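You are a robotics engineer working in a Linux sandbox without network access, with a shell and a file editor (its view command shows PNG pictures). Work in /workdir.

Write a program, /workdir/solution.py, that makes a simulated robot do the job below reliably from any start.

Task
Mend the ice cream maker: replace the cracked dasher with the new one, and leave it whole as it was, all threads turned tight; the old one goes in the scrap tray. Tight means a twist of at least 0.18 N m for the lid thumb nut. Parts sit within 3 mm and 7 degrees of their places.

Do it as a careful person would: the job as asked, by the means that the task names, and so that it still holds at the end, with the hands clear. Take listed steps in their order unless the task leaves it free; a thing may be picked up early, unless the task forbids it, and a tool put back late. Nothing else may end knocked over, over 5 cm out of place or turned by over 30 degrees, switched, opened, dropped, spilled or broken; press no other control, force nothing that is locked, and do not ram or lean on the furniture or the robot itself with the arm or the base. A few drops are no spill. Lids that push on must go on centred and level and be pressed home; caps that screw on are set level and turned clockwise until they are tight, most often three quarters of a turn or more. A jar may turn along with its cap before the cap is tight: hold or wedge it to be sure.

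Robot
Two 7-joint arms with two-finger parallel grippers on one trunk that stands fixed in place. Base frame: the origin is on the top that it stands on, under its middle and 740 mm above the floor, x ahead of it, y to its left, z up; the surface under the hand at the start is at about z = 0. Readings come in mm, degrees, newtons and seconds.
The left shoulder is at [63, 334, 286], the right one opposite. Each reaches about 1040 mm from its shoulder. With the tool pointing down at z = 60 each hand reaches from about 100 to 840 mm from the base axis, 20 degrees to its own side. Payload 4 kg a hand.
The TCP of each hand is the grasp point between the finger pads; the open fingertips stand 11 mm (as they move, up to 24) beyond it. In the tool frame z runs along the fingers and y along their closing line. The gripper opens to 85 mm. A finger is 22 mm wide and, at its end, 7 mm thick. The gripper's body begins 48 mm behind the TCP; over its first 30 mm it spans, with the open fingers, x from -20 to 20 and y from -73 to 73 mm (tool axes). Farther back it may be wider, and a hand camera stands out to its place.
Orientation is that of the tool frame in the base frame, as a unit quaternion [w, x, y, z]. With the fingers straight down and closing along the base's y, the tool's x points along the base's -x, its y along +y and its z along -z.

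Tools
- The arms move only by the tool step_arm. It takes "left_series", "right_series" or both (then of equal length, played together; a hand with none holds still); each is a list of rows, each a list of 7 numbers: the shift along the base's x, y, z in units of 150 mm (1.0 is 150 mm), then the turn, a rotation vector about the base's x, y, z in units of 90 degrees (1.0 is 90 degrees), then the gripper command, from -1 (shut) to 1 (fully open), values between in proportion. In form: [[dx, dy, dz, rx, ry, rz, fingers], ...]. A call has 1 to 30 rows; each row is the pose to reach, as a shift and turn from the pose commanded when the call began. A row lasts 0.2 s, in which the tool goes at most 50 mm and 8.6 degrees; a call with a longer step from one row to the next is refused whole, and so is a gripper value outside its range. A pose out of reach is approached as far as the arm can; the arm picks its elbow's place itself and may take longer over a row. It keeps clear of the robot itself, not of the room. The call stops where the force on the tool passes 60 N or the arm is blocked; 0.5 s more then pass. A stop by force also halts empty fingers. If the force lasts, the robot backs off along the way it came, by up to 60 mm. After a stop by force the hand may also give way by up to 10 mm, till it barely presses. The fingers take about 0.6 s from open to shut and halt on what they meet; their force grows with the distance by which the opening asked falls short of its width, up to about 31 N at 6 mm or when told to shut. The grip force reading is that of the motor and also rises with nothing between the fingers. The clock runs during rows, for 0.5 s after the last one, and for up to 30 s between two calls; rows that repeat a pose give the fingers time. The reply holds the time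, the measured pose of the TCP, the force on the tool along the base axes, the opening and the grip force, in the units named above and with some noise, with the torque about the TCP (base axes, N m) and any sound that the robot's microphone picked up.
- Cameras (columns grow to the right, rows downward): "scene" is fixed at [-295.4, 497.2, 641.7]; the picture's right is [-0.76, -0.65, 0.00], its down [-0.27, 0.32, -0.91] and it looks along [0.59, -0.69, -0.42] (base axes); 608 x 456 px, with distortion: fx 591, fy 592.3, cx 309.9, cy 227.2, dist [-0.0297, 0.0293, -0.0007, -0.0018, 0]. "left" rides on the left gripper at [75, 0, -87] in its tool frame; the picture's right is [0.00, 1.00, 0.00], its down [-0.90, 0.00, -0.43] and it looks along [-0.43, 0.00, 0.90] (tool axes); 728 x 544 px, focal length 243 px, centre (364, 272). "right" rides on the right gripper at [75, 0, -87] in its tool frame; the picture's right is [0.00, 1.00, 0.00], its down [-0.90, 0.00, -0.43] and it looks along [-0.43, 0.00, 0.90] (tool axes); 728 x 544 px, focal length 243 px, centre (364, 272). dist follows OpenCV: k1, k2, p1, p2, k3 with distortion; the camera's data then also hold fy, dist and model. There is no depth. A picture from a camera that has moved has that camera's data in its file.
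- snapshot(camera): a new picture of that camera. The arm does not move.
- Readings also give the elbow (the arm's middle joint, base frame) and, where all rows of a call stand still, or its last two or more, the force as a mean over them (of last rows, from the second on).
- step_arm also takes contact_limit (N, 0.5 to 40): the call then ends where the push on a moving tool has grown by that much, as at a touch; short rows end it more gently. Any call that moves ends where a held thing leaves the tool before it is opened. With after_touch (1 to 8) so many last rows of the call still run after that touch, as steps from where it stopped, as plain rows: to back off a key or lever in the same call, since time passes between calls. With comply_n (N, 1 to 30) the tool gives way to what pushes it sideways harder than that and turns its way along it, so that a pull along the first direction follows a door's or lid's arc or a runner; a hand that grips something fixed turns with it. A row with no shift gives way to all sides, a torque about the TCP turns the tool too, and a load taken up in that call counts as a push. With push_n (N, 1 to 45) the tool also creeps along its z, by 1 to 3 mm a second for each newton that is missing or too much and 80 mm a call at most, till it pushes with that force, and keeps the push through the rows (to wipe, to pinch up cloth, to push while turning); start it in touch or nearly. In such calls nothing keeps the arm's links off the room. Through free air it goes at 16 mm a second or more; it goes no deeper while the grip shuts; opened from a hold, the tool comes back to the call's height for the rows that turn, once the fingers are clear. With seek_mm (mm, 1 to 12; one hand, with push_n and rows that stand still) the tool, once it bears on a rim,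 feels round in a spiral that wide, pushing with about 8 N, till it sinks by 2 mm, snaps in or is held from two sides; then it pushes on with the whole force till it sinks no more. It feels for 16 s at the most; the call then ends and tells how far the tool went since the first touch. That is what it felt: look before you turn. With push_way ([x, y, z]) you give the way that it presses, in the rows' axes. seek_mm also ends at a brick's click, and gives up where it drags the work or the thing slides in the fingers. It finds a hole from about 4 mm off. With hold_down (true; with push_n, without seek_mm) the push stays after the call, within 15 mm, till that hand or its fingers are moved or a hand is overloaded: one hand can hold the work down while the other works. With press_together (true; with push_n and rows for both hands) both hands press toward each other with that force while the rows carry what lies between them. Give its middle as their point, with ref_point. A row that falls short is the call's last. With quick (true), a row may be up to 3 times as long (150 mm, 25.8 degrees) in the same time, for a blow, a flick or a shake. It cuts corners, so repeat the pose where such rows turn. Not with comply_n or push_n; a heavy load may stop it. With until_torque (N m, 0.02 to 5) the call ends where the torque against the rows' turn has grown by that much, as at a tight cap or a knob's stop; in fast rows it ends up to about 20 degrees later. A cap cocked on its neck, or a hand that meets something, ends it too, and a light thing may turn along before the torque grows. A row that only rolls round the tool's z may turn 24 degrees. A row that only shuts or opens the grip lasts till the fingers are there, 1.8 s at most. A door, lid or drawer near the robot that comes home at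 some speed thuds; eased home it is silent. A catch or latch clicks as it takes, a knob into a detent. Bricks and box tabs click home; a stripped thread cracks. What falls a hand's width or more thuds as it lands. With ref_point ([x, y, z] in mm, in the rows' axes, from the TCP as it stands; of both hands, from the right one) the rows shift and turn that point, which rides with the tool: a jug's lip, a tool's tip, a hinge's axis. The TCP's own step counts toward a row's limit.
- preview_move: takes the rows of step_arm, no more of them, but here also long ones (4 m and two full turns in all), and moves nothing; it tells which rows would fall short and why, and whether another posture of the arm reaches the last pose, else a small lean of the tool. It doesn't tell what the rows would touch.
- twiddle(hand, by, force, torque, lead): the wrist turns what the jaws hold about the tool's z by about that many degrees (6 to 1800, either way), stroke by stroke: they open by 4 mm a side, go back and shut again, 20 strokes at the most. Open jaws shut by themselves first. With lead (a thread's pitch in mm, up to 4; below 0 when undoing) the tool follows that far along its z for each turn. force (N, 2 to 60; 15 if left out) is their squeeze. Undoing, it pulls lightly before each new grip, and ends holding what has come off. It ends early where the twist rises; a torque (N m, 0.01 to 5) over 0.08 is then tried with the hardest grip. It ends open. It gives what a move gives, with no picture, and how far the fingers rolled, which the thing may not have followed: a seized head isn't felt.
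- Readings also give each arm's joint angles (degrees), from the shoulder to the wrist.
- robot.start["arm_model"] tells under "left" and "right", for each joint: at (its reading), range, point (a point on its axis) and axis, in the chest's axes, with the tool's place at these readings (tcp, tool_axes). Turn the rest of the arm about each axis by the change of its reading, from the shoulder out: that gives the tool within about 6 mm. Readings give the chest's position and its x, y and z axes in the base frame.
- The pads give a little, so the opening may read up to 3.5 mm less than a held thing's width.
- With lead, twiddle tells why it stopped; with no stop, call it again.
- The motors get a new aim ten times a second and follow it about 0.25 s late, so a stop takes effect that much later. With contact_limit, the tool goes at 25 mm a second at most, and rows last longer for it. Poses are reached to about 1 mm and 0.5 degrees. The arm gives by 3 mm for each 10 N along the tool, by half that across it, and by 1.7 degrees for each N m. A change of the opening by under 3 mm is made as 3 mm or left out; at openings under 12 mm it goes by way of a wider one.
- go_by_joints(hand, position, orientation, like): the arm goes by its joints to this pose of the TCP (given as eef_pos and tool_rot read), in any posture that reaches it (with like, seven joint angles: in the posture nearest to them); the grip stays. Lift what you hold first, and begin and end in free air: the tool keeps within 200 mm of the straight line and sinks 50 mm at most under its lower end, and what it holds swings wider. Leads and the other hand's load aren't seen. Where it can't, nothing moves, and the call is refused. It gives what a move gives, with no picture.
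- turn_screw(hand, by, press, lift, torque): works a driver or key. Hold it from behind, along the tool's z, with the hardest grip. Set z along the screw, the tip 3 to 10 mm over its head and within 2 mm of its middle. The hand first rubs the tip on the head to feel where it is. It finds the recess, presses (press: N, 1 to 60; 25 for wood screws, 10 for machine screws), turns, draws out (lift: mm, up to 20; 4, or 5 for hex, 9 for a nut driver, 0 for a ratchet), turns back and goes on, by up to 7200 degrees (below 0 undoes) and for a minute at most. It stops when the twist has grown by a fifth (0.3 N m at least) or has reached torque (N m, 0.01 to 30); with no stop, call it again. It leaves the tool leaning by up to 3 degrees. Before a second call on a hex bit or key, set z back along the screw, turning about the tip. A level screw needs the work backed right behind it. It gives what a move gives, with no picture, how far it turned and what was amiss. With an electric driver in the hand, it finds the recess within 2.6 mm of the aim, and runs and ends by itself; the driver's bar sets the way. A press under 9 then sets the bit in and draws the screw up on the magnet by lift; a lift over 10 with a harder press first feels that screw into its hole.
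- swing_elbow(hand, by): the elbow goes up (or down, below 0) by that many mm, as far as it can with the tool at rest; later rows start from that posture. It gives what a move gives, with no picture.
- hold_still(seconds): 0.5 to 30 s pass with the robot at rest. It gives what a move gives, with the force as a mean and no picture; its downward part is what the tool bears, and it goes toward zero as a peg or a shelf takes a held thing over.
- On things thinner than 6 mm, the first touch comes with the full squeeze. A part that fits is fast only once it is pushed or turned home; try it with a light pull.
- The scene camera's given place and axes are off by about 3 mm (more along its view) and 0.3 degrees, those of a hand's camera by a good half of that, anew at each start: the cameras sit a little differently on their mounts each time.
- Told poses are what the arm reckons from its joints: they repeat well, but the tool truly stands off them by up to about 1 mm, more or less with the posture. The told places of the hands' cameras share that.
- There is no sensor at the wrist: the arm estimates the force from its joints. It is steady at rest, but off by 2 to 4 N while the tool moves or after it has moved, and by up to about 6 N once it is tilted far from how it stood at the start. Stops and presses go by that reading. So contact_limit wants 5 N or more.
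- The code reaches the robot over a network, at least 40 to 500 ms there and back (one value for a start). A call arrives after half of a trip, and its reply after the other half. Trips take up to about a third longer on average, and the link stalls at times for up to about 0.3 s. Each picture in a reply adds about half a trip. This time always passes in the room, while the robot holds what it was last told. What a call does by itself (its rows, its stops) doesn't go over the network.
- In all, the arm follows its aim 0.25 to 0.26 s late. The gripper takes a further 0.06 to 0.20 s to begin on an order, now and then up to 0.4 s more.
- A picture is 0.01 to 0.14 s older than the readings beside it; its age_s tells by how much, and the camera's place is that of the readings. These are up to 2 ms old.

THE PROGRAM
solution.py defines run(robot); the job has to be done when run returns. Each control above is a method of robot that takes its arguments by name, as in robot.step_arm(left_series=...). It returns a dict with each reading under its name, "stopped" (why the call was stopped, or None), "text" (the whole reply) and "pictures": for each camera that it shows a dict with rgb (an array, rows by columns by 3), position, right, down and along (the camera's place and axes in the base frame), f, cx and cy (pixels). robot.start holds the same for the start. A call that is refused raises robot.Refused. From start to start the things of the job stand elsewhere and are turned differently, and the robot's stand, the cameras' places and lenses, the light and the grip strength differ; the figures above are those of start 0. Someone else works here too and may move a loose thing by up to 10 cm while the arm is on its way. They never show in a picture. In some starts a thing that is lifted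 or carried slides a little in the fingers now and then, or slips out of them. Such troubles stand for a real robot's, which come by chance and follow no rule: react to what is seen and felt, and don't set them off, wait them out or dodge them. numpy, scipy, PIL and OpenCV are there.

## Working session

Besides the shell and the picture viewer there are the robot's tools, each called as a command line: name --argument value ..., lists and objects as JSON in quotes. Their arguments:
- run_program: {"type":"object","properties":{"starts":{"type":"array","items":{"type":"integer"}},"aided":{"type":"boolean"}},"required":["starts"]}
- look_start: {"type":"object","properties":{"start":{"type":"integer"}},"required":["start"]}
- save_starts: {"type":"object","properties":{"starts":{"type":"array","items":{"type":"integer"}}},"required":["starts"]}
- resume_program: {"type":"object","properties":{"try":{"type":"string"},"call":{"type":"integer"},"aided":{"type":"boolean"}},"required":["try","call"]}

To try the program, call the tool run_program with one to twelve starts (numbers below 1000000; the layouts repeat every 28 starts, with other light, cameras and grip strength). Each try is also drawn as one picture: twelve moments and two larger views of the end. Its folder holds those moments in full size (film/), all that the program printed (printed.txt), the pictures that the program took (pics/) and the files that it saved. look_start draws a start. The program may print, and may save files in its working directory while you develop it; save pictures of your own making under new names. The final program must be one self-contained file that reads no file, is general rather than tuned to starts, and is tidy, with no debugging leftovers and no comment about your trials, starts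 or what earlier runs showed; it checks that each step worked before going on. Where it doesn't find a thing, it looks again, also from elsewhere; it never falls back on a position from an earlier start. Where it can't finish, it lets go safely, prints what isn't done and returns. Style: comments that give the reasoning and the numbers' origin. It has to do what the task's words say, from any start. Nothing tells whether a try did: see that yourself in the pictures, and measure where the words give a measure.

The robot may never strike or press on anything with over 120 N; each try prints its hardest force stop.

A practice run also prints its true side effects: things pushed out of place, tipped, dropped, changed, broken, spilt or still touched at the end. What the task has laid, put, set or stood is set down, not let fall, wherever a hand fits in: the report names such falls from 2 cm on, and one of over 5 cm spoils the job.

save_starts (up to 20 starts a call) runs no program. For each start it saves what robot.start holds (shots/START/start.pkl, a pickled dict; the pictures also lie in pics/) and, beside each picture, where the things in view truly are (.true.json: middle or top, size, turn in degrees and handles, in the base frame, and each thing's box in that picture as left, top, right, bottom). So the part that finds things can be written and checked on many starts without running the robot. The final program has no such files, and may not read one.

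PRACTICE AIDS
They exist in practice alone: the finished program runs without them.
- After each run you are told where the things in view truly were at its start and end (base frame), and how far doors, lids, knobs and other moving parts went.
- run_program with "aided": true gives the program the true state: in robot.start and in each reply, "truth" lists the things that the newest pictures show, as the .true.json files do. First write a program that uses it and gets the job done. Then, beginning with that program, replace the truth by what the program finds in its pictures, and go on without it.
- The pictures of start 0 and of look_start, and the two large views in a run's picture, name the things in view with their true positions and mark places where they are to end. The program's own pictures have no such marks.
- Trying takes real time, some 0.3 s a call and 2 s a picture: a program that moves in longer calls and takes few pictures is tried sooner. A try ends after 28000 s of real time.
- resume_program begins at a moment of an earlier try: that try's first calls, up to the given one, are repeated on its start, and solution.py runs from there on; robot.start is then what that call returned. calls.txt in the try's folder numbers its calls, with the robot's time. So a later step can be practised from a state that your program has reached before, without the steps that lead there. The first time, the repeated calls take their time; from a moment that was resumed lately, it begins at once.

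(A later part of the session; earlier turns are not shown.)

```bash
cd /workdir/dev; cat src/50_job.py src/60_run.py
```

```text
# ------------------------------------------------------------------------------------------ job

PITCH = 1.0  # mm a turn: the studs are M6
THREAD = 1080.0  # degrees from a nut's first bite to its seat
TIGHT = 0.3  # N m: well over the 0.18 asked for, and under the 0.45 at which the tub turns along
SEARCH = np.array(list(product((200, 450, 700), range(-625, 626, 250))))  # one look shows well over 250 mm square


class Job:
    def __init__(self, robot):
        self.robot, self.world = robot, World()
        self.arms = [Arm(robot, 'left'), Arm(robot, 'right')]
        self.planner, self.eyes = Planner(self.world, self.arms), Eyes(robot, self.world)
        self.first_views = [self.eyes.look(arm, robot.start) for arm in self.arms]

    # ---- looking

    def survey(self):
        """Look over the table with both hands from high up, and find the large things."""
        views = list(self.first_views)
        for arm in self.arms:  # up and back from the leaflet's top, whose place is not known yet
            if arm.pose[2, 3] < 360:
                arm.step((*(arm.shoulder[:2] - arm.pose[:2, 3]) / 6, 370 - arm.pose[2, 3]))
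        for arm in sorted(self.arms, key=lambda arm: arm.sign * arm.pose[1, 3]):
            self.planner.travel(arm, shift(340, arm.sign * 200, 390) @ turn(z=180) @ DOWN)
            views.append(self.eyes.look(arm))
        self.world.table = table_outline(views)
        views = [view for view in views if view.glare < 0.15] or views
        for thing in self.world.bases * 2:  # in the second round, each is seen among all the others
            pose = self.eyes.find(thing, views)
            if pose is not None:
                self.world.settle(thing, pose)
        self.search_lost()

    def look_at(self, point, height, views):
        """Add to some views one of a point from a new side, if a hand can get it."""
        arm, tool = self.planner.outlook(point, height, views) or (None, None)
        if arm:
            self.planner.go(arm, tool)
            if arm.load is None and arm.opening < OPEN:
                arm.jaws(OPEN)
            views.append(self.eyes.look(arm))

    def search(self, thing):
        """Look for a thing from one place after another: round where it was last, then all over the table."""
        near = [getattr(thing, 'fell_from', None), None if thing.local is None else thing.centre(thing.pose)]
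        points, views = [point for point in near if point is not None for _ in range(3)], []
        for point in *points, *SEARCH[insets(SEARCH, self.world.table).min(1) > -100]:
            self.look_at(point, 330, views)
            pose = self.eyes.find(thing, views[-3:]) if len(views) > 1 else None
            if pose is not None and thing in self.world.parts:  # how it lies shows only from close by
                close = []
                for _ in range(3):
                    self.look_at(thing.centre(pose), apply(pose, thing.corners)[:, 2].max() + 90, close)
                pose = self.eyes.find(thing, close)
            if pose is not None:
                return pose
        raise Trouble(f'the {thing.name} is not to be seen')

    def search_lost(self):
        for thing in self.world.things:
            if thing.lost:
                self.world.settle(thing, self.search(thing))

    def confirm(self, view, thing):
        """Take a thing's exact place from a picture; if it is not where it was, the plan is void."""
        before = thing.pose
        if not self.eyes.follow(thing, view):
            thing.lost = True
            raise Trouble(f'the {thing.name} is not where it was')
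        if apart(before, thing.pose, 15, 10):
            raise Trouble(f'the {thing.name} has moved')

    def inspect(self, arm, part):
        """See that a part is in its place, and what it stands on, too."""
        view, local = self.eyes.look(arm), part.local
        for thing in dict.fromkeys((part.root, part)):
            self.confirm(view, thing)
        if part.on is self.world.tub and part not in self.world.dashers and not apart(local, part.local, 2, 5):
            part.local = local  # the whole machine's outline places it better than its own does

    # ---- taking

    def approach(self, part, arm, grip, width):
        """Look at a part from just above it and bring the open fingers round it."""
        self.planner.go(arm, shift(z=min(HOVER, part.lift)) @ part.pose @ grip)
        if arm.opening < OPEN:
            arm.jaws(OPEN)
        self.inspect(arm, part)
        tool = part.pose @ grip
        part.width, arm.opening = width, width + SPARE
        arm.move(shift(z=45) @ tool)
        if arm.feel(tool[2, 3]) > 3:
            part.lost = True
            raise Trouble(f'the fingers met something on their way to the {part.name}')

    def pick(self, part, arm, grip, width):
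        if part.on is arm:
            return
        self.approach(part, arm, grip, width)
        if part.threaded:
            self.unscrew(arm, part)
        else:
            arm.grip(part)
        height, (entry, lift) = arm.pose[2, 3], (part.entry, part.lift) if part.on is self.world.tub else (15, HOVER)
        part.origin = part.on, part.local
        part.on, part.local, arm.load = arm, inv(grip), part
        if arm.feel(height + entry) > 3:
            arm.feel(height)
            (part.on, part.local), arm.load = part.origin, None
            raise Trouble(f'the {part.name} does not come free')
        arm.step((0, 0, height + lift - arm.pose[2, 3]))

    def take(self, part, base, places, costs):
        """Get a part into a hand that can bring it to one of the places, if need be by way of the table."""
        for _ in range(4):
            plan = self.planner.carry(part, base, places, costs)
            if plan:
                return self.pick(part, *plan)
            self.lay_aside(part)
        raise Trouble(f'neither hand can bring the {part.name} to its place')

    # ---- putting

    def bring(self, part, base, places, costs):
        """Carry a held part to over the best of the places and look at both; gives that place as seen now."""
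        arm, world = part.on, self.world
        for _ in range(3):
            held = part.local
            place, cost = self.planner.goal(arm, part, held, part.width, base, places, costs)
            if np.isinf(cost):
                break
            pose = place if base is None else base.pose @ place
            hover = shift(z=part.lift if base is world.tub else HOVER) @ pose @ inv(held)
            closing = base is world.tub and part is world.lid
            self.planner.go(arm, hover @ PEEK if closing else hover)
            view = self.eyes.look(arm)
            self.eyes.follow(part, view)
            if base is not None:
                self.confirm(view, base)
            if closing:
                self.confirm(view, world.new)
                if not self.stands(world.new):
                    raise Trouble('the new dasher no longer stands straight')
            if not apart(held, part.local, 12, 6):
                return place if base is None else base.pose @ place
        raise Trouble(f'the {part.name} cannot be brought to its place as it is held')

    def release(self, arm, part, base, pose):
        arm.load = None
        part.rest(base, pose)
        arm.jaws(part.width + SPARE)
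        arm.step((0, 0, HOVER), mm=20)

    def set_down(self, part, base, places, costs):
        """Put a held part on the table or in the tray, letting go only once it rests there."""
        arm, pose = part.on, self.bring(part, base, places, costs)
        tool = pose @ inv(part.local)
        arm.move(shift(z=40) @ tool)
        # A dasher that lies tips in the fingers under 3 N, too little to feel: it is taken by height.
        beyond = 2 if part in self.world.dashers else 8
        if arm.feel(tool[2, 3] + 8) > 3 or abs(arm.feel(tool[2, 3], 2, beyond)) > 7:
            raise Trouble(f'the {part.name} did not come to rest at the height expected')
        if part in self.world.dashers:  # let go, its shaft sinks level
            pose[:3, :3] = turn(*np.degrees(np.cross((0, 0, pose[2, 2]), pose[:3, 2])))[:3, :3] @ pose[:3, :3]
        self.release(arm, part, base, pose)
        self.inspect(arm, part)

    def lay_aside(self, part):
        """Put a part on a free place of the table, in the handiest stance that a hand can give it."""
        for stance in part.stances:
            spots = self.planner.spots(part, stance)
            plan = self.planner.carry(part, None, *spots)
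            if plan:
                self.pick(part, *plan)
                return self.set_down(part, None, *spots)
        raise Trouble(f'neither hand can lay the {part.name} aside')

    def insert(self, part, yaws, costs=0.0, proud=0.0):
        """Lower a part onto the machine, at one of the yaws, until it is no more than `proud` short of its seat."""
        goal = self.world.tub, part.seat @ turn(z=np.array(yaws)), costs + np.zeros(len(yaws))
        self.take(part, *goal)
        arm, pose = part.on, self.bring(part, *goal)
        height, held = part.entry, part.local
        arm.move(shift(z=part.lift) @ pose @ inv(held))
        for nudge in part.nudges:
            tool = pose @ nudge @ inv(part.local)
            arm.move(shift(z=height + 5) @ tool)
            height = proud + arm.feel(tool[2, 3] + proud, 2 if height < 30 else 3, beyond=5)
            if abs(height - proud) < 3:
                return arm, pose
            arm.step((0, 0, 4))
            self.eyes.follow(part, self.eyes.look(arm))  # it may have slid in the fingers
            if height < proud or apart(held, part.local, 15, 9):
                break
        raise Trouble(f'the {part.name} stops {height:.0f} mm off its seat')

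    def fit(self, part, yaws, costs=0.0):
        arm, pose = self.insert(part, yaws, costs)
        arm.step((0, 0, -5), mm=1.5, contact_limit=10)  # press it home
        self.release(arm, part, self.world.tub, pose)
        self.inspect(arm, part)

    def stands(self, dasher):
        """Whether a dasher stands in the can as it should; left to lean, it would tip by 9 degrees."""
        return dasher.on is self.world.tub and tilt_between(dasher.local, dasher.seat) < 2.5 and not all(
            apart(dasher.local, dasher.seat @ turn(z=yaw), 4, 5) for yaw in (0, 180))

    # ---- threads

    def leeway(self, arm, nut):
        """How far the hand over a nut may turn from where it is: clockwise (below 0) and anticlockwise."""
        low, high, cost = self.planner.sweep(arm, nut)
        if not np.isfinite(cost):
            raise Trouble(f'there is no room to turn the {nut.name}')
        middle = ((low + high) / 2 - yaw_of(arm.pose) + 180) % 360 - 180
        half = max((high - low) / 2 - 30 * self.planner.doubt, 50)  # after trouble, keep off the ends
        return middle - half, middle + half

    def wind(self, arm, nut, angle):
        """Turn a nut by an angle (positive undoes it) in strokes as long as the room allows; gives how far it went.

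        The fingers are round the nut at the start, open or shut, and hold it at the end.
        """
        low, high = self.leeway(arm, nut)
        yaw, way, left = 0.0, np.sign(angle), abs(angle)
        guard = {'until_torque': 0.4} if way < 0 else {}
        while left > 0:
            room = high - yaw if way > 0 else yaw - low
            wanted = min(left, high - low)
            if room < (min(wanted, 60) if arm.opening == 0 else wanted):
                arm.jaws(nut.width + 12)
                arm.roll(way * (room - wanted))
                yaw, room = yaw + way * (room - wanted), wanted
            if arm.opening > 0:
                arm.grip(nut)
            stroke = way * min(left, room)
            if arm.roll(stroke, stroke / 360 * PITCH, **guard):
                break
            yaw, left = yaw + stroke, left - abs(stroke)
        return abs(angle) - left

    @staticmethod
    def holds(arm):
        """Try a gripped nut with a light pull: on its thread it resists with the tub's weight."""
        arm.step(hold=2)
        slack = arm.force[2]
        arm.step((0, 0, 3), hold=3)
        pull = slack - arm.force[2]
        arm.step((0, 0, -3))
        return pull > 4

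    def unscrew(self, arm, nut):
        for angle in (THREAD + 120, *[240] * 6):
            self.wind(arm, nut, angle)
            if not self.holds(arm):
                nut.threaded = False
                return
        raise Trouble(f'the {nut.name} does not come off')

    def tighten(self, arm, nut):
        """Turn a nut on until its twist has reached TIGHT in two strokes running; gives how far it went.

        The strokes are short, as twiddle does not mind the room.
        """
        turned, tight = 0.0, False
        for stroke in range(24):
            arm.jaws(nut.width + 12)
            arm.roll(np.mean(self.leeway(arm, nut)) + 20)
            reply = arm.call(self.robot.twiddle, hand=arm.side, by=60, lead=PITCH, torque=TIGHT, force=30)
            turned, was_tight, tight = turned + reply['fingers rolled'], tight, 'rose to the torque' in reply['text']
            if tight and was_tight:
                return turned
            if stroke == 3:  # it may never have caught the thread
                arm.grip(nut)
                nut.threaded = self.holds(arm)
                if not nut.threaded:
                    break
        raise Trouble(f'the {nut.name} does not get tight')

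    # ---- the steps

    def take_off(self, part):
        for _ in range(4):
            if part.on is None and abs(part.pose[2, 3]) < 3 and part.pose[2, 2] > 0.99:
                return
            self.lay_aside(part)
        raise Trouble(f'the {part.name} does not stand on the table')

    def scrap(self, part):
        if part.on is self.world.tray:
            return
        # Lying along the tray with its foot on the floor (4 mm up), the shaft rising by 9 degrees:
        # that keeps the fingertips off the floor and leaves the dasher 1 cm to sink.
        along, skew, end, face = np.array(list(product((-10, 0, 10), range(-30, 31, 10), (0, 180), (90, -90)))).T
        lying = shift(z=9) @ turn(z=end + skew) @ turn(y=81) @ turn(z=face)
        corners = apply(lying, part.corners)[..., :2]
        places = shift(along) @ shift(*-(corners.min(1) + corners.max(1)).T / 2) @ lying
        goal = self.world.tray, places, np.abs(along) / 10 + np.abs(skew) / 20
        self.take(part, *goal)
        self.set_down(part, *goal)

    def stand(self, dasher):
        # A hand that cannot give it the right yaw stands it at another, and it is then taken anew.
        yaws = np.arange(0, 360, 30)
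        for _ in range(4):
            if self.stands(dasher):
                return
            self.fit(dasher, yaws, 6.0 * (yaws % 180 > 0))
        raise Trouble(f'the {dasher.name} does not stand straight')

    def close(self, lid):
        if not self.stands(self.world.new):
            self.take_off(lid)
            self.stand(self.world.new)
        self.fit(lid, [0])

    def screw_on(self, nut):
        tub, proud = self.world.tub, THREAD / 360 * PITCH
        if nut.threaded:
            plan = self.planner.carry(nut, tub, nut.local[None], np.zeros(1))
            if not plan:
                raise Trouble(f'neither hand can reach the {nut.name}')
            arm, turned = plan[0], THREAD
            self.approach(nut, *plan)
        else:
            arm, pose = self.insert(nut, range(0, 360, 20), proud=proud)
            # The stud now holds it level. However it sat in the fingers, they take it anew by its axis.
            arm.load, nut.threaded = None, True
            nut.rest(tub, pose)
            arm.jaws(nut.width + 12)
            upright = shift(z=proud) @ pose @ nut.grasps[0].tools[0]
            arm.move(shift(*upright[:3, 3]) @ turn(z=yaw_of(arm.pose) + 180) @ DOWN)
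            turned = self.wind(arm, nut, -(THREAD - 20))
        turned += self.tighten(arm, nut)
        self.release(arm, nut, tub, nut.pose)
        if turned < 360:
            self.take_off(nut)
            raise Trouble(f'the {nut.name} bound long before its seat')

    def crown(self, crank):
        self.fit(crank, [(yaw_of(self.world.new.local) + 45) % 90 - 45])  # its hole has to match the dasher's square

    def steps(self):
        world = self.world
        return [('find the things', self.survey),
                *[(f'take off the {part.name}', self.take_off, part) for part in (world.crank, *world.nuts, world.lid)],
                ('lay the cracked dasher in the scrap tray', self.scrap, world.old),
                ('put in the new dasher', self.stand, world.new),
                ('put on the lid', self.close, world.lid),
                *[(f'screw the {nut.name} tight', self.screw_on, nut) for nut in world.nuts],
                ('put on the crank', self.crown, world.crank)]

    # ---- carrying them out

    def back_off(self):
        """Raise the hands from their work: a held dasher has to clear the tub, the fingers the crank."""
        for arm in self.arms:
            if arm.load is None and arm.opening == 0:
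                arm.jaws(min(arm.gap + SPARE, OPEN))
            height = 310 if arm.load in self.world.dashers else 270
            if arm.pose[2, 3] < height - 5:
                arm.feel(min(height, arm.pose[2, 3] + 140))

    def let_go(self):
        """Lower what a hand still holds until it touches, and leave it there."""
        for arm in self.arms:
            if arm.load:
                arm.feel(arm.pose[2, 3] - apply(arm.load.pose, arm.load.corners)[:, 2].min())
                self.release(arm, arm.load, None, arm.load.pose)

    def attempt(self, name, step, *arguments):
        """Carry out a step; after trouble, look for what is lost and plan the step anew."""
        for again in range(9):
            self.planner.doubt = 0.5 * max(again - 1, 0)
            try:
                if again:
                    self.back_off()
                    self.search_lost()
                if again % 3 == 2:
                    self.lay_down()  # a fresh grip may help
                step(*arguments)
                return True
            except (Trouble, self.robot.Refused) as trouble:
                print(f'Trying to {name}: {trouble}.')
        return False

    def lay_down(self):
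        for arm in self.arms:
            if arm.load and arm.load not in self.world.dashers:
                self.lay_aside(arm.load)

    def run(self):
        steps = self.steps()
        while steps and self.attempt(*steps[0]):
            steps.pop(0)
        for ending in (self.back_off, self.lay_down, self.let_go, self.back_off):
            try:
                ending()
            except (Trouble, self.robot.Refused) as trouble:
                print(f'Clearing the hands: {trouble}.')
        if steps:
            print('Not done: ' + '; '.join(step[0] for step in steps) + '.')


def run(robot):
    Job(robot).run()
```

```bash
cd /workdir/dev; cat src/30_vision.py
```

```text
# --------------------------------------------------------------------------------------- vision

# A hand camera's nominal pose in the tool frame. The true one is off by a millimetre or two.
CAMERA = np.array([[0, -0.9027, -0.4303, 75], [1, 0, 0, 0], [0, -0.4303, 0.9027, -87], [0, 0, 0, 1]])
# The share of an outline that must lie on edges: to confirm a large thing, to confirm a part, to find either.
# A thing that is there gives 0.55 to 0.9, stray edges give 0.4 at most.
ENOUGH, FOUND = (0.45, 0.6), 0.5
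RANDOM = np.random.default_rng(0)
FLAT = np.array([1, 1, 0, 0, 0, 1])  # of three shifts and three turns, those that the table leaves free


def ramp(values, low, high):
    return np.clip((values - low) / (high - low), 0, 1)


def stands_out(colours, backdrop):
    """Whether colours show against a backdrop. White is pale too, and the leaflet pictures every part."""
    return (np.maximum(colours, PALE) != np.maximum(backdrop, PALE)) & (backdrop != PRINTED)


def fingertip(gap):
    """How far the fingertips stand beyond the TCP: they swing on arcs."""
    return 24 - 13 * (max(gap - 10, 0) / 75) ** 2


class View:
    """A picture from a hand: where it was taken, and how much each pixel looks like each colour."""

    def __init__(self, picture, arm, offset):
        self.rgb, self.focal = picture['rgb'].astype(np.float32), picture['f']
        self.centre = np.array([picture['cx'], picture['cy']]) - 0.5
        self.camera = arm.pose @ shift(*offset) @ CAMERA
        self.free = np.zeros(self.rgb.shape[:2], np.uint8)  # 0 on the border and on the gripper
        self.free[3:430, 3:-3] = 1
        tip, half = fingertip(arm.gap), arm.gap / 2
        finger = [*product((-11.5, 11.5), (half - 0.7, half + 10), (tip + 1.5, tip - 39)), (8, half + 17, tip - 5)]
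        links = [*product((-15, 15), (half, half + 27), [tip - 36]), *product((-21, 21), (4, 90), [-75])]
        for points, side in product((finger, links), (1, -1)):
            pixels = self.project(apply(arm.pose, np.array(points) * [1, side, 1]))
            cv2.fillConvexPoly(self.free, cv2.convexHull(pixels.round().astype(np.int32)), 0)
        # Hues are differences of log levels; brightness counts from that of the table's wood.
        r, g, b = np.moveaxis(np.log(cv2.GaussianBlur(self.rgb, (0, 0), 0.8) + 10), 2, 0)
        redness, yellowness = r - g, g - b
        warm = (redness + yellowness > 0.3) & (redness > 0.03) & (yellowness > 0.15) & (self.free > 0)
        wood = warm if warm.any() else self.free > 0
        light = np.minimum(g, b) - np.median(g[wood])
        warmth = (r - b) / max(np.median((r - b)[wood]), 0.4)
        self.features = redness, yellowness, light, warmth
        self.wood = warm & (redness > 0.1) & (warmth > 0.7 * np.percentile(warmth[wood], 90))
        self.glare = (self.rgb[self.free > 0, 0] > 252).mean()
        cool, dark = ramp(warmth, 0.5, 0.28), ramp(r - np.median(r[wood]), -0.65, -0.9)
        pale = cool * ramp(light, -0.7, -0.4)
        self.colours = np.array([cool * ramp(light, -0.2, 0.1) * ramp(redness, -0.16, -0.08), pale, pale,
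                                 cool * ramp(light, 0.35, 0.15) * ramp(redness, -0.22, -0.14),
                                 np.maximum(cool * ramp(light, 0.05, -0.2), dark) * ramp(redness, -0.2, -0.12),
                                 ramp(redness - yellowness, 0.2, 0.4),
                                 ramp(yellowness - 2 * np.abs(redness), 0.13, 0.25),
                                 ramp(yellowness - 2 * redness, -0.07, 0.03) * (1 - cool)])

    def project(self, points):
        local = (points - self.camera[:3, 3]) @ self.camera[:3, :3]
        return local[..., :2] / np.maximum(local[..., 2:], 1) * self.focal + self.centre

    def rays(self, pixels):
        return np.insert((pixels - self.centre) / self.focal, 2, 1, axis=-1) @ self.camera[:3, :3].T

    def index(self, points):
        """Rows and columns at which points are seen; those out of the picture fall on its border."""
        pixels = np.clip(self.project(points) + 0.5, 0, np.array(self.free.shape[::-1]) - 1).astype(int)
        return pixels[..., 1], pixels[..., 0]

    def cast(self, points, scene):
        """What lies first on the lines of sight through points: how far behind them, and its colour."""
        eye, reaches, colours = self.camera[:3, 3], [], []
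        for thing, pose in scene:
            for piece in thing.pieces:
                local = inv(pose @ piece.pose)
                reaches.append(piece.hit(apply(local, eye[None])[0], (points - eye) @ local[:3, :3].T))
                colours.append(piece.colour)
        behind = (np.min(reaches, 0) - 1) * norm(points - eye, axis=1)
        return behind, np.where(np.isinf(behind), PLAIN, np.array(colours)[np.argmin(reaches, 0)])

    def steps(self, points, outward, colours, reach):
        """Search across an outline for the picture's edges, out to about `reach` pixels.

        Gives the direction across, the offset of the likeliest edge and how clear that edge is.
        """
        pixels = self.project(points)
        along = self.project(points + np.cross(points - self.camera[:3, 3], outward) / 1000) - pixels
        across = along[:, ::-1] * [1, -1] / norm(along, axis=1)[:, None]
        offsets = np.arange(-reach - 4, reach + 4.1, 0.5)
        lines = (pixels[:, None] + offsets[:, None] * across[:, None]).astype(np.float32)
        levels = cv2.remap(self.rgb, lines, None, cv2.INTER_LINEAR, borderMode=cv2.BORDER_REPLICATE)
        slope = norm(gaussian_filter1d(levels, 1.5, axis=1, order=1), axis=2)
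        own = np.zeros_like(slope)
        for colour in np.unique(colours):
            own[colours == colour] = cv2.remap(self.colours[colour], lines[colours == colour], None, cv2.INTER_LINEAR)
        before, here, after = slope[:, 3:-5], slope[:, 4:-4], slope[:, 5:-3]
        clear = (here > before) * (here >= after) * here / (here + 3) * own[:, :-8] * (1 - 0.7 * own[:, 8:])
        best = np.arange(len(points)), (clear * np.exp(-(offsets[4:-4] / reach) ** 2)).argmax(1)
        peak = (before - after)[best] / np.minimum((before - 2 * here + after)[best], -1e-6) / 4
        return across, offsets[4:-4][best[1]] + np.clip(peak, -0.5, 0.5), clear[best]


class Shape:
    """The edges of a thing and of the parts that it carries, in its own frame."""

    def __init__(self, members, scene):
        self.members, self.scene, rows = members, scene, []
        self.cans = [pose[:2, 3] for thing, pose in scene if thing.pieces is TUB]
        for thing, place in members:
            for piece in thing.pieces:
                pose, edges = place @ piece.pose, piece.edges()
                rows.append(np.c_[apply(pose, edges[:, :3]), edges[:, 3:6] @ pose[:3, :3].T,
                                  edges[:, 6:9] @ pose[:3, :3].T, edges[:, 9:], np.full(len(edges), piece.colour)])
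        rows = np.vstack(rows)
        beside = rows[:, :3] + rows[:, 3:6] + rows[:, 6:9]
        buried = np.any([thing.distance(beside, place) < 0 for thing, place in members], axis=0) & (rows[:, 9] == 0)
        self.rows = RANDOM.permutation(rows[~buried & (rows[:, 11] != PLAIN)])

    def outline(self, view, poses, count=None):
        """Edge points and outward directions at each pose, and which of them are on the silhouette."""
        points, first, second, radius = np.split(self.rows[:count, :10], [3, 6, 9], axis=1)
        eyes = np.einsum('...ji,...j->...i', poses[..., :3, :3], view.camera[:3, 3] - poses[..., :3, 3])
        a, b = (((points * normal).sum(1) - eyes @ normal.T)[..., None] for normal in (first, second))
        outward = (first * b - second * a) * np.where(radius > 0, 1, np.sign(b - a)) / (np.hypot(a, b) + 1e-9)
        points, shown = apply(poses, points + radius * outward), ((radius > 0) | (a * b < 0))[..., 0]
        for can in self.cans:  # deep in the can, everything is as dark as the steel
            shown &= (points[..., 2] > 100) | (norm(points[..., :2] - can, axis=-1) > 52)
        return points, outward @ np.swapaxes(poses[..., :3, :3], -1, -2), shown

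    def match(self, views, poses, blur, count):
        """For each pose, how much more of the own colour lies `blur` mm inside the outline than outside."""
        depth, colours = np.minimum(self.rows[:count, 10:11], blur), self.rows[:count, 11].astype(int)
        scores = np.zeros(len(poses))
        for view, first in product(views, range(0, len(poses), 1000)):
            points, outward, shown = self.outline(view, poses[first:first + 1000], count)
            inner, outer = view.index(points - depth * outward), view.index(points + blur * outward)
            step = view.colours[(colours, *inner)] * (1 - view.colours[(colours, *outer)])
            scores[first:first + 1000] += (step * shown * view.free[inner] * view.free[outer]).sum(1) / (shown.sum(1) + 3)
        return scores

    def overlap(self, poses):
        """How deep the thing would stick in others at each pose."""
        points = apply(poses, np.vstack([self.rows[:40, :3], [piece.pose[:3, 3] for piece in self.members[0][0].pieces]]))
        return -np.min([thing.distance(points, pose).min(1) for thing, pose in self.scene], axis=0)

    def visible(self, view, pose):
        """The points of the outline that can show in a picture, and the number of those that cannot."""
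        points, outward, shown = self.outline(view, pose)
        count = shown.sum()
        shown &= view.free[view.index(points)] > 0
        points, outward, colours = points[shown], outward[shown], self.rows[shown, 11].astype(int)
        pixel = norm(points - view.camera[:3, 3], axis=1, keepdims=True) / view.focal
        members = [(thing, pose @ place) for thing, place in self.members]
        outside, backdrop = view.cast(points + 2 * pixel * outward, self.scene + members)
        inside, _ = view.cast(points - 3 * pixel * outward, self.scene)
        shown = (np.minimum(outside, inside) > -5) & stands_out(colours, backdrop)
        return points[shown], outward[shown], colours[shown], count - shown.sum()

    def fit(self, views, pose, frame, play, mistrust=0.0):
        """Lay the outline on the pictures' edges by moving it in a frame, about as far as `play` allows.

        Gives the pose, and the share of the outline that lies on an edge; hidden points weigh `mistrust`.
        """
        moved, relative = np.zeros(6), inv(frame) @ pose
        for reach in (5, 4, 3, 2, 2, 2):
            nearby = (moved + np.eye(6) / 100) * play
            nudges = frame @ motion(nearby[:, :3], nearby[:, 3:]) @ relative @ inv(pose)
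            matrix, pull, met, seen = np.eye(6), -moved, 0, 0
            for view in views:
                points, outward, colours, hidden = self.visible(view, pose)
                seen += len(points) + mistrust * hidden
                if len(points):
                    across, offsets, clear = view.steps(points, outward, colours, reach)
                    rates = 100 * ((view.project(apply(nudges, points)) - view.project(points)) * across).sum(2)
                    weighted = rates * clear / (1 + (2.5 * offsets / reach) ** 2)
                    matrix, pull = matrix + weighted @ rates.T, pull + weighted @ offsets
                    met += ((clear > 0.25) / (1 + (offsets / 2) ** 2)).sum()
            moved = moved + np.linalg.solve(matrix, pull)
            pose = frame @ motion(*np.split(moved * play, 2)) @ relative
        self.counts = met, seen
        return pose, met / (seen + 5)


def mount_offset(view):
    """How far the camera sits off its nominal place, by four straight edges of each open finger."""
    edges = np.array([[(8, 42.5, 11), (-8, 42.5, 11)], [(-10.5, 42.5, 8), (-10.5, 42.5, -23)],
                      [(9.6, 8.6, -48), (9.6, 13.5, -48)], [(20, 27.7, -51.2), (20, 21.3, -58.8)]])
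    points = np.vstack([np.linspace(*edge * [1, side, 1], 8) for edge in edges for side in (1, -1)])
    slope = np.hypot(*np.gradient(cv2.GaussianBlur(view.rgb[..., 0], (0, 0), 1)))
    offset = np.zeros(3)
    for spacing, count in ((0.6, 10), (0.1, 7)):
        tries = offset + spacing * np.array(list(product(range(-count, count + 1), repeat=3)))
        pixels = view.project(apply(view.camera @ inv(CAMERA), points - tries[:, None])).astype(np.float32)
        offset = tries[cv2.remap(slope / (slope + 20), pixels, None, cv2.INTER_CUBIC).sum(1).argmax()]
    return offset



def table_outline(views):
    """The corners of the wooden top, as far as it has been seen."""
    grid = np.dstack([*np.mgrid[0:1100:10, -900:900:10], np.zeros((110, 180))])
    seen = np.zeros(grid.shape[:2], np.uint8)
    for view in views:
        flat = cv2.remap(view.wood.astype(np.uint8), view.project(grid).astype(np.float32), None, cv2.INTER_NEAREST)
        seen |= cv2.morphologyEx(flat, cv2.MORPH_OPEN, np.ones((6, 6)))
    feet = TRUNK.points[TRUNK.points[:, 2] < 10]
    points = np.vstack([grid[seen > 0], feet])[:, :2]
    return points[ConvexHull(points).vertices]


class Eyes:
    """Takes the pictures and keeps the things' poses in step with them."""

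    def __init__(self, robot, world):
        self.robot, self.world, self.offsets = robot, world, {'left': [], 'right': []}

    def look(self, arm, reply=None):
        picture, offsets = (reply or self.robot.snapshot(camera=arm.side))['pictures'][arm.side], self.offsets[arm.side]
        if arm.gap > OPEN - 0.7 or not offsets:
            offsets.append(mount_offset(View(picture, arm, np.zeros(3))))
        view = View(picture, arm, np.median(offsets, axis=0))
        arm.glare = max(arm.glare, view.glare)
        return view

    def shape(self, thing):
        """The shape of a thing with the parts that show on it, among the things that may hide it."""
        world = self.world
        known = [other for other in world.things if not other.lost and other is not thing]
        carried = [part for part in known if part.on is thing and (thing is world.holder or part not in world.dashers)]
        scene = [(other, other.pose) for other in known + [TRUNK] if other not in carried and not other.root.lost]
        return Shape([(thing, np.eye(4))] + [(part, part.local) for part in carried], scene)

    def follow(self, thing, view):
        """Correct a thing's pose by one picture; False if it is not about where it was."""
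        if isinstance(thing.on, Arm):  # it can slide and tip between the pads
            frame, play = thing.on.pose @ shift(z=PINCH), np.array([1.5, 0.1, 1.5, 0.3, 3, 1.5])
        elif thing.on in (self.world.tub, self.world.holder):  # a dasher tips and turns on its foot
            frame, play = thing.pose, np.array([0.4, 0.4, 0.3, 3, 3, 5])
        else:
            frame, play = shift(*thing.pose[:3, 3]), np.array([4, 4, 0.2, 0, 0, 3])
        # Mostly nothing has moved: a wider search counts only where it fits clearly better.
        shape = self.shape(thing)
        pose, share = shape.fit([view], thing.pose, frame, play / 4)
        for spread in (1, 3):
            steps = RANDOM.normal(0, spread, (3000, 6)) * play
            poses = frame @ motion(steps[:, :3], steps[:, 3:]) @ inv(frame) @ thing.pose
            wider = shape.fit([view], poses[shape.match([view], poses, 3, 200).argmax()], frame, play)
            if wider[1] > share + 0.03:
                pose, share = wider
        self.share = share, shape.counts
        if share < ENOUGH[isinstance(thing, Part)]:
            return False
        thing.rest(thing.on, pose)
        return True

    def guesses(self, thing, shape, views, askew):
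        """Random poses that each lay a point of the thing's edges on the rim of a patch of its colour."""
        colour, sights, count = thing.pieces[0].colour, [], 30000
        for view in views:
            patches = (view.colours[colour] > 0.5).astype(np.uint8)
            rays = view.rays(np.argwhere((patches - cv2.erode(patches, None)) & view.free)[:, ::-1])
            eyes = np.tile(view.camera[:3, 3], (len(rays), 1))
            unexplained = stands_out(colour, view.cast(eyes + rays, shape.scene)[1])
            sights.append(np.c_[eyes, rays][unexplained & (rays[:, 2] < -0.1)])
        if not sum(map(len, sights)):
            return np.zeros((0, 4, 4))
        eyes, rays = np.split(RANDOM.choice(np.vstack(sights), count), 2, axis=1)
        poses = turn(z=RANDOM.uniform(0, 360, count)) @ RANDOM.choice(thing.stances, count)
        if askew:  # caught on something, at most on top of the tub
            poses = shift(z=150 * RANDOM.random(count) ** 2) @ turn(*RANDOM.normal(0, 15, (2, count))) @ poses
        points = apply(poses, RANDOM.choice(shape.rows[shape.rows[:, 11] == colour, None, :3], count))[:, 0]
        poses = shift(*(eyes + rays * (points - eyes)[:, 2:] / rays[:, 2:] - points).T) @ poses
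        return poses[insets(thing.centre(poses), self.world.table).min(1) > -50][:12000]

    @staticmethod
    def climb(thing, shape, views, poses, play):
        """Better the poses by random steps that grow smaller, going on with ever fewer of them.

        Now and then a step goes far along one of the thing's own axes, as a straight edge fits anywhere along itself.
        """
        scale = play * np.repeat([1, 115 / norm(thing.high - thing.low)], 3)  # a turn moves the rim as far as a shift
        poses = poses[np.argsort(-shape.match(views, poses, 7, 60))[:800]]
        poses = poses[shape.overlap(poses) < 8]
        for keep, mm in ((160, 7), (80, 15), (60, 5), (40, 4), (24, 3), (16, 2), (12, 1.5), (10, 1)):
            if not len(poses):
                break
            poses = poses[:keep, None]
            steps = RANDOM.standard_cauchy((len(poses), 6 + 600 // keep, 6)) * scale * mm / 2
            steps[:, 0] = 0
            pivots = shift(*np.moveaxis(thing.centre(poses), -1, 0)) @ turn(z=yaw_of(poses))
            poses = pivots @ motion(steps[..., :3], steps[..., 3:]) @ inv(pivots) @ poses
            scores = shape.match(views, poses.reshape(-1, 4, 4), min(1.5 + mm / 1.5, 6), int(80 + 300 / mm)).reshape(len(poses), -1)
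            poses = poses[np.arange(len(poses)), scores.argmax(1)][np.argsort(-scores.max(1))]
            marks = apply(poses, thing.corners[[0, -1]]).reshape(len(poses), 1, -1)
            poses = poses[~np.tril(norm(marks - marks[:, 0], axis=2) < 6, -1).any(1)]  # of alike ones, the best
        return poses

    def find(self, thing, views):
        """The pose at which the pictures show a thing, or None.

        It may be where it was or lie flat in one of its stances; a part may also have dropped onto
        the machine or lie askew. The freer a guess is, the better it has to fit.
        """
        shape, is_part = self.shape(thing), isinstance(thing, Part)
        kinds = [(self.guesses(thing, shape, views, False), FLAT, 0.02)]
        if is_part:
            steps = RANDOM.normal(0, (3, 3, 8, 5, 5, 180), (3000, 6))
            seats = self.world.tub.pose @ thing.seat @ motion(steps[:, :3], steps[:, 3:] * (1, 1, 0)) @ turn(z=steps[:, 5])
            kinds += [(seats, np.ones(6) / 2, 0.04), (self.guesses(thing, shape, views, True), np.ones(6), 0.07)]
        guesses = [] if thing.local is None else [(thing.pose, 0.3 * FLAT, 0.0)]
        for poses, play, handicap in kinds:  # most things look much the same half a turn round, so that is tried too
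            poses = self.climb(thing, shape, views, poses, play)
            guesses += [(pose, 5 * play, handicap) for pose in (*poses[:5], *poses[:2] @ turn(z=180))]
        best, most = None, FOUND
        self.found = []
        for guess, play, handicap in guesses:
            # Without mistrust, any stray edge would pass for a thing that is all but hidden.
            pose, share = shape.fit(views, guess, shift(*thing.centre(guess)), play, mistrust=0.1)
            self.found.append((share - handicap, pose, shape.overlap(pose[None])[0], shape.counts))
            if share - handicap > most and shape.overlap(pose[None])[0] < 6:
                best, most = pose, share - handicap
        return best
```

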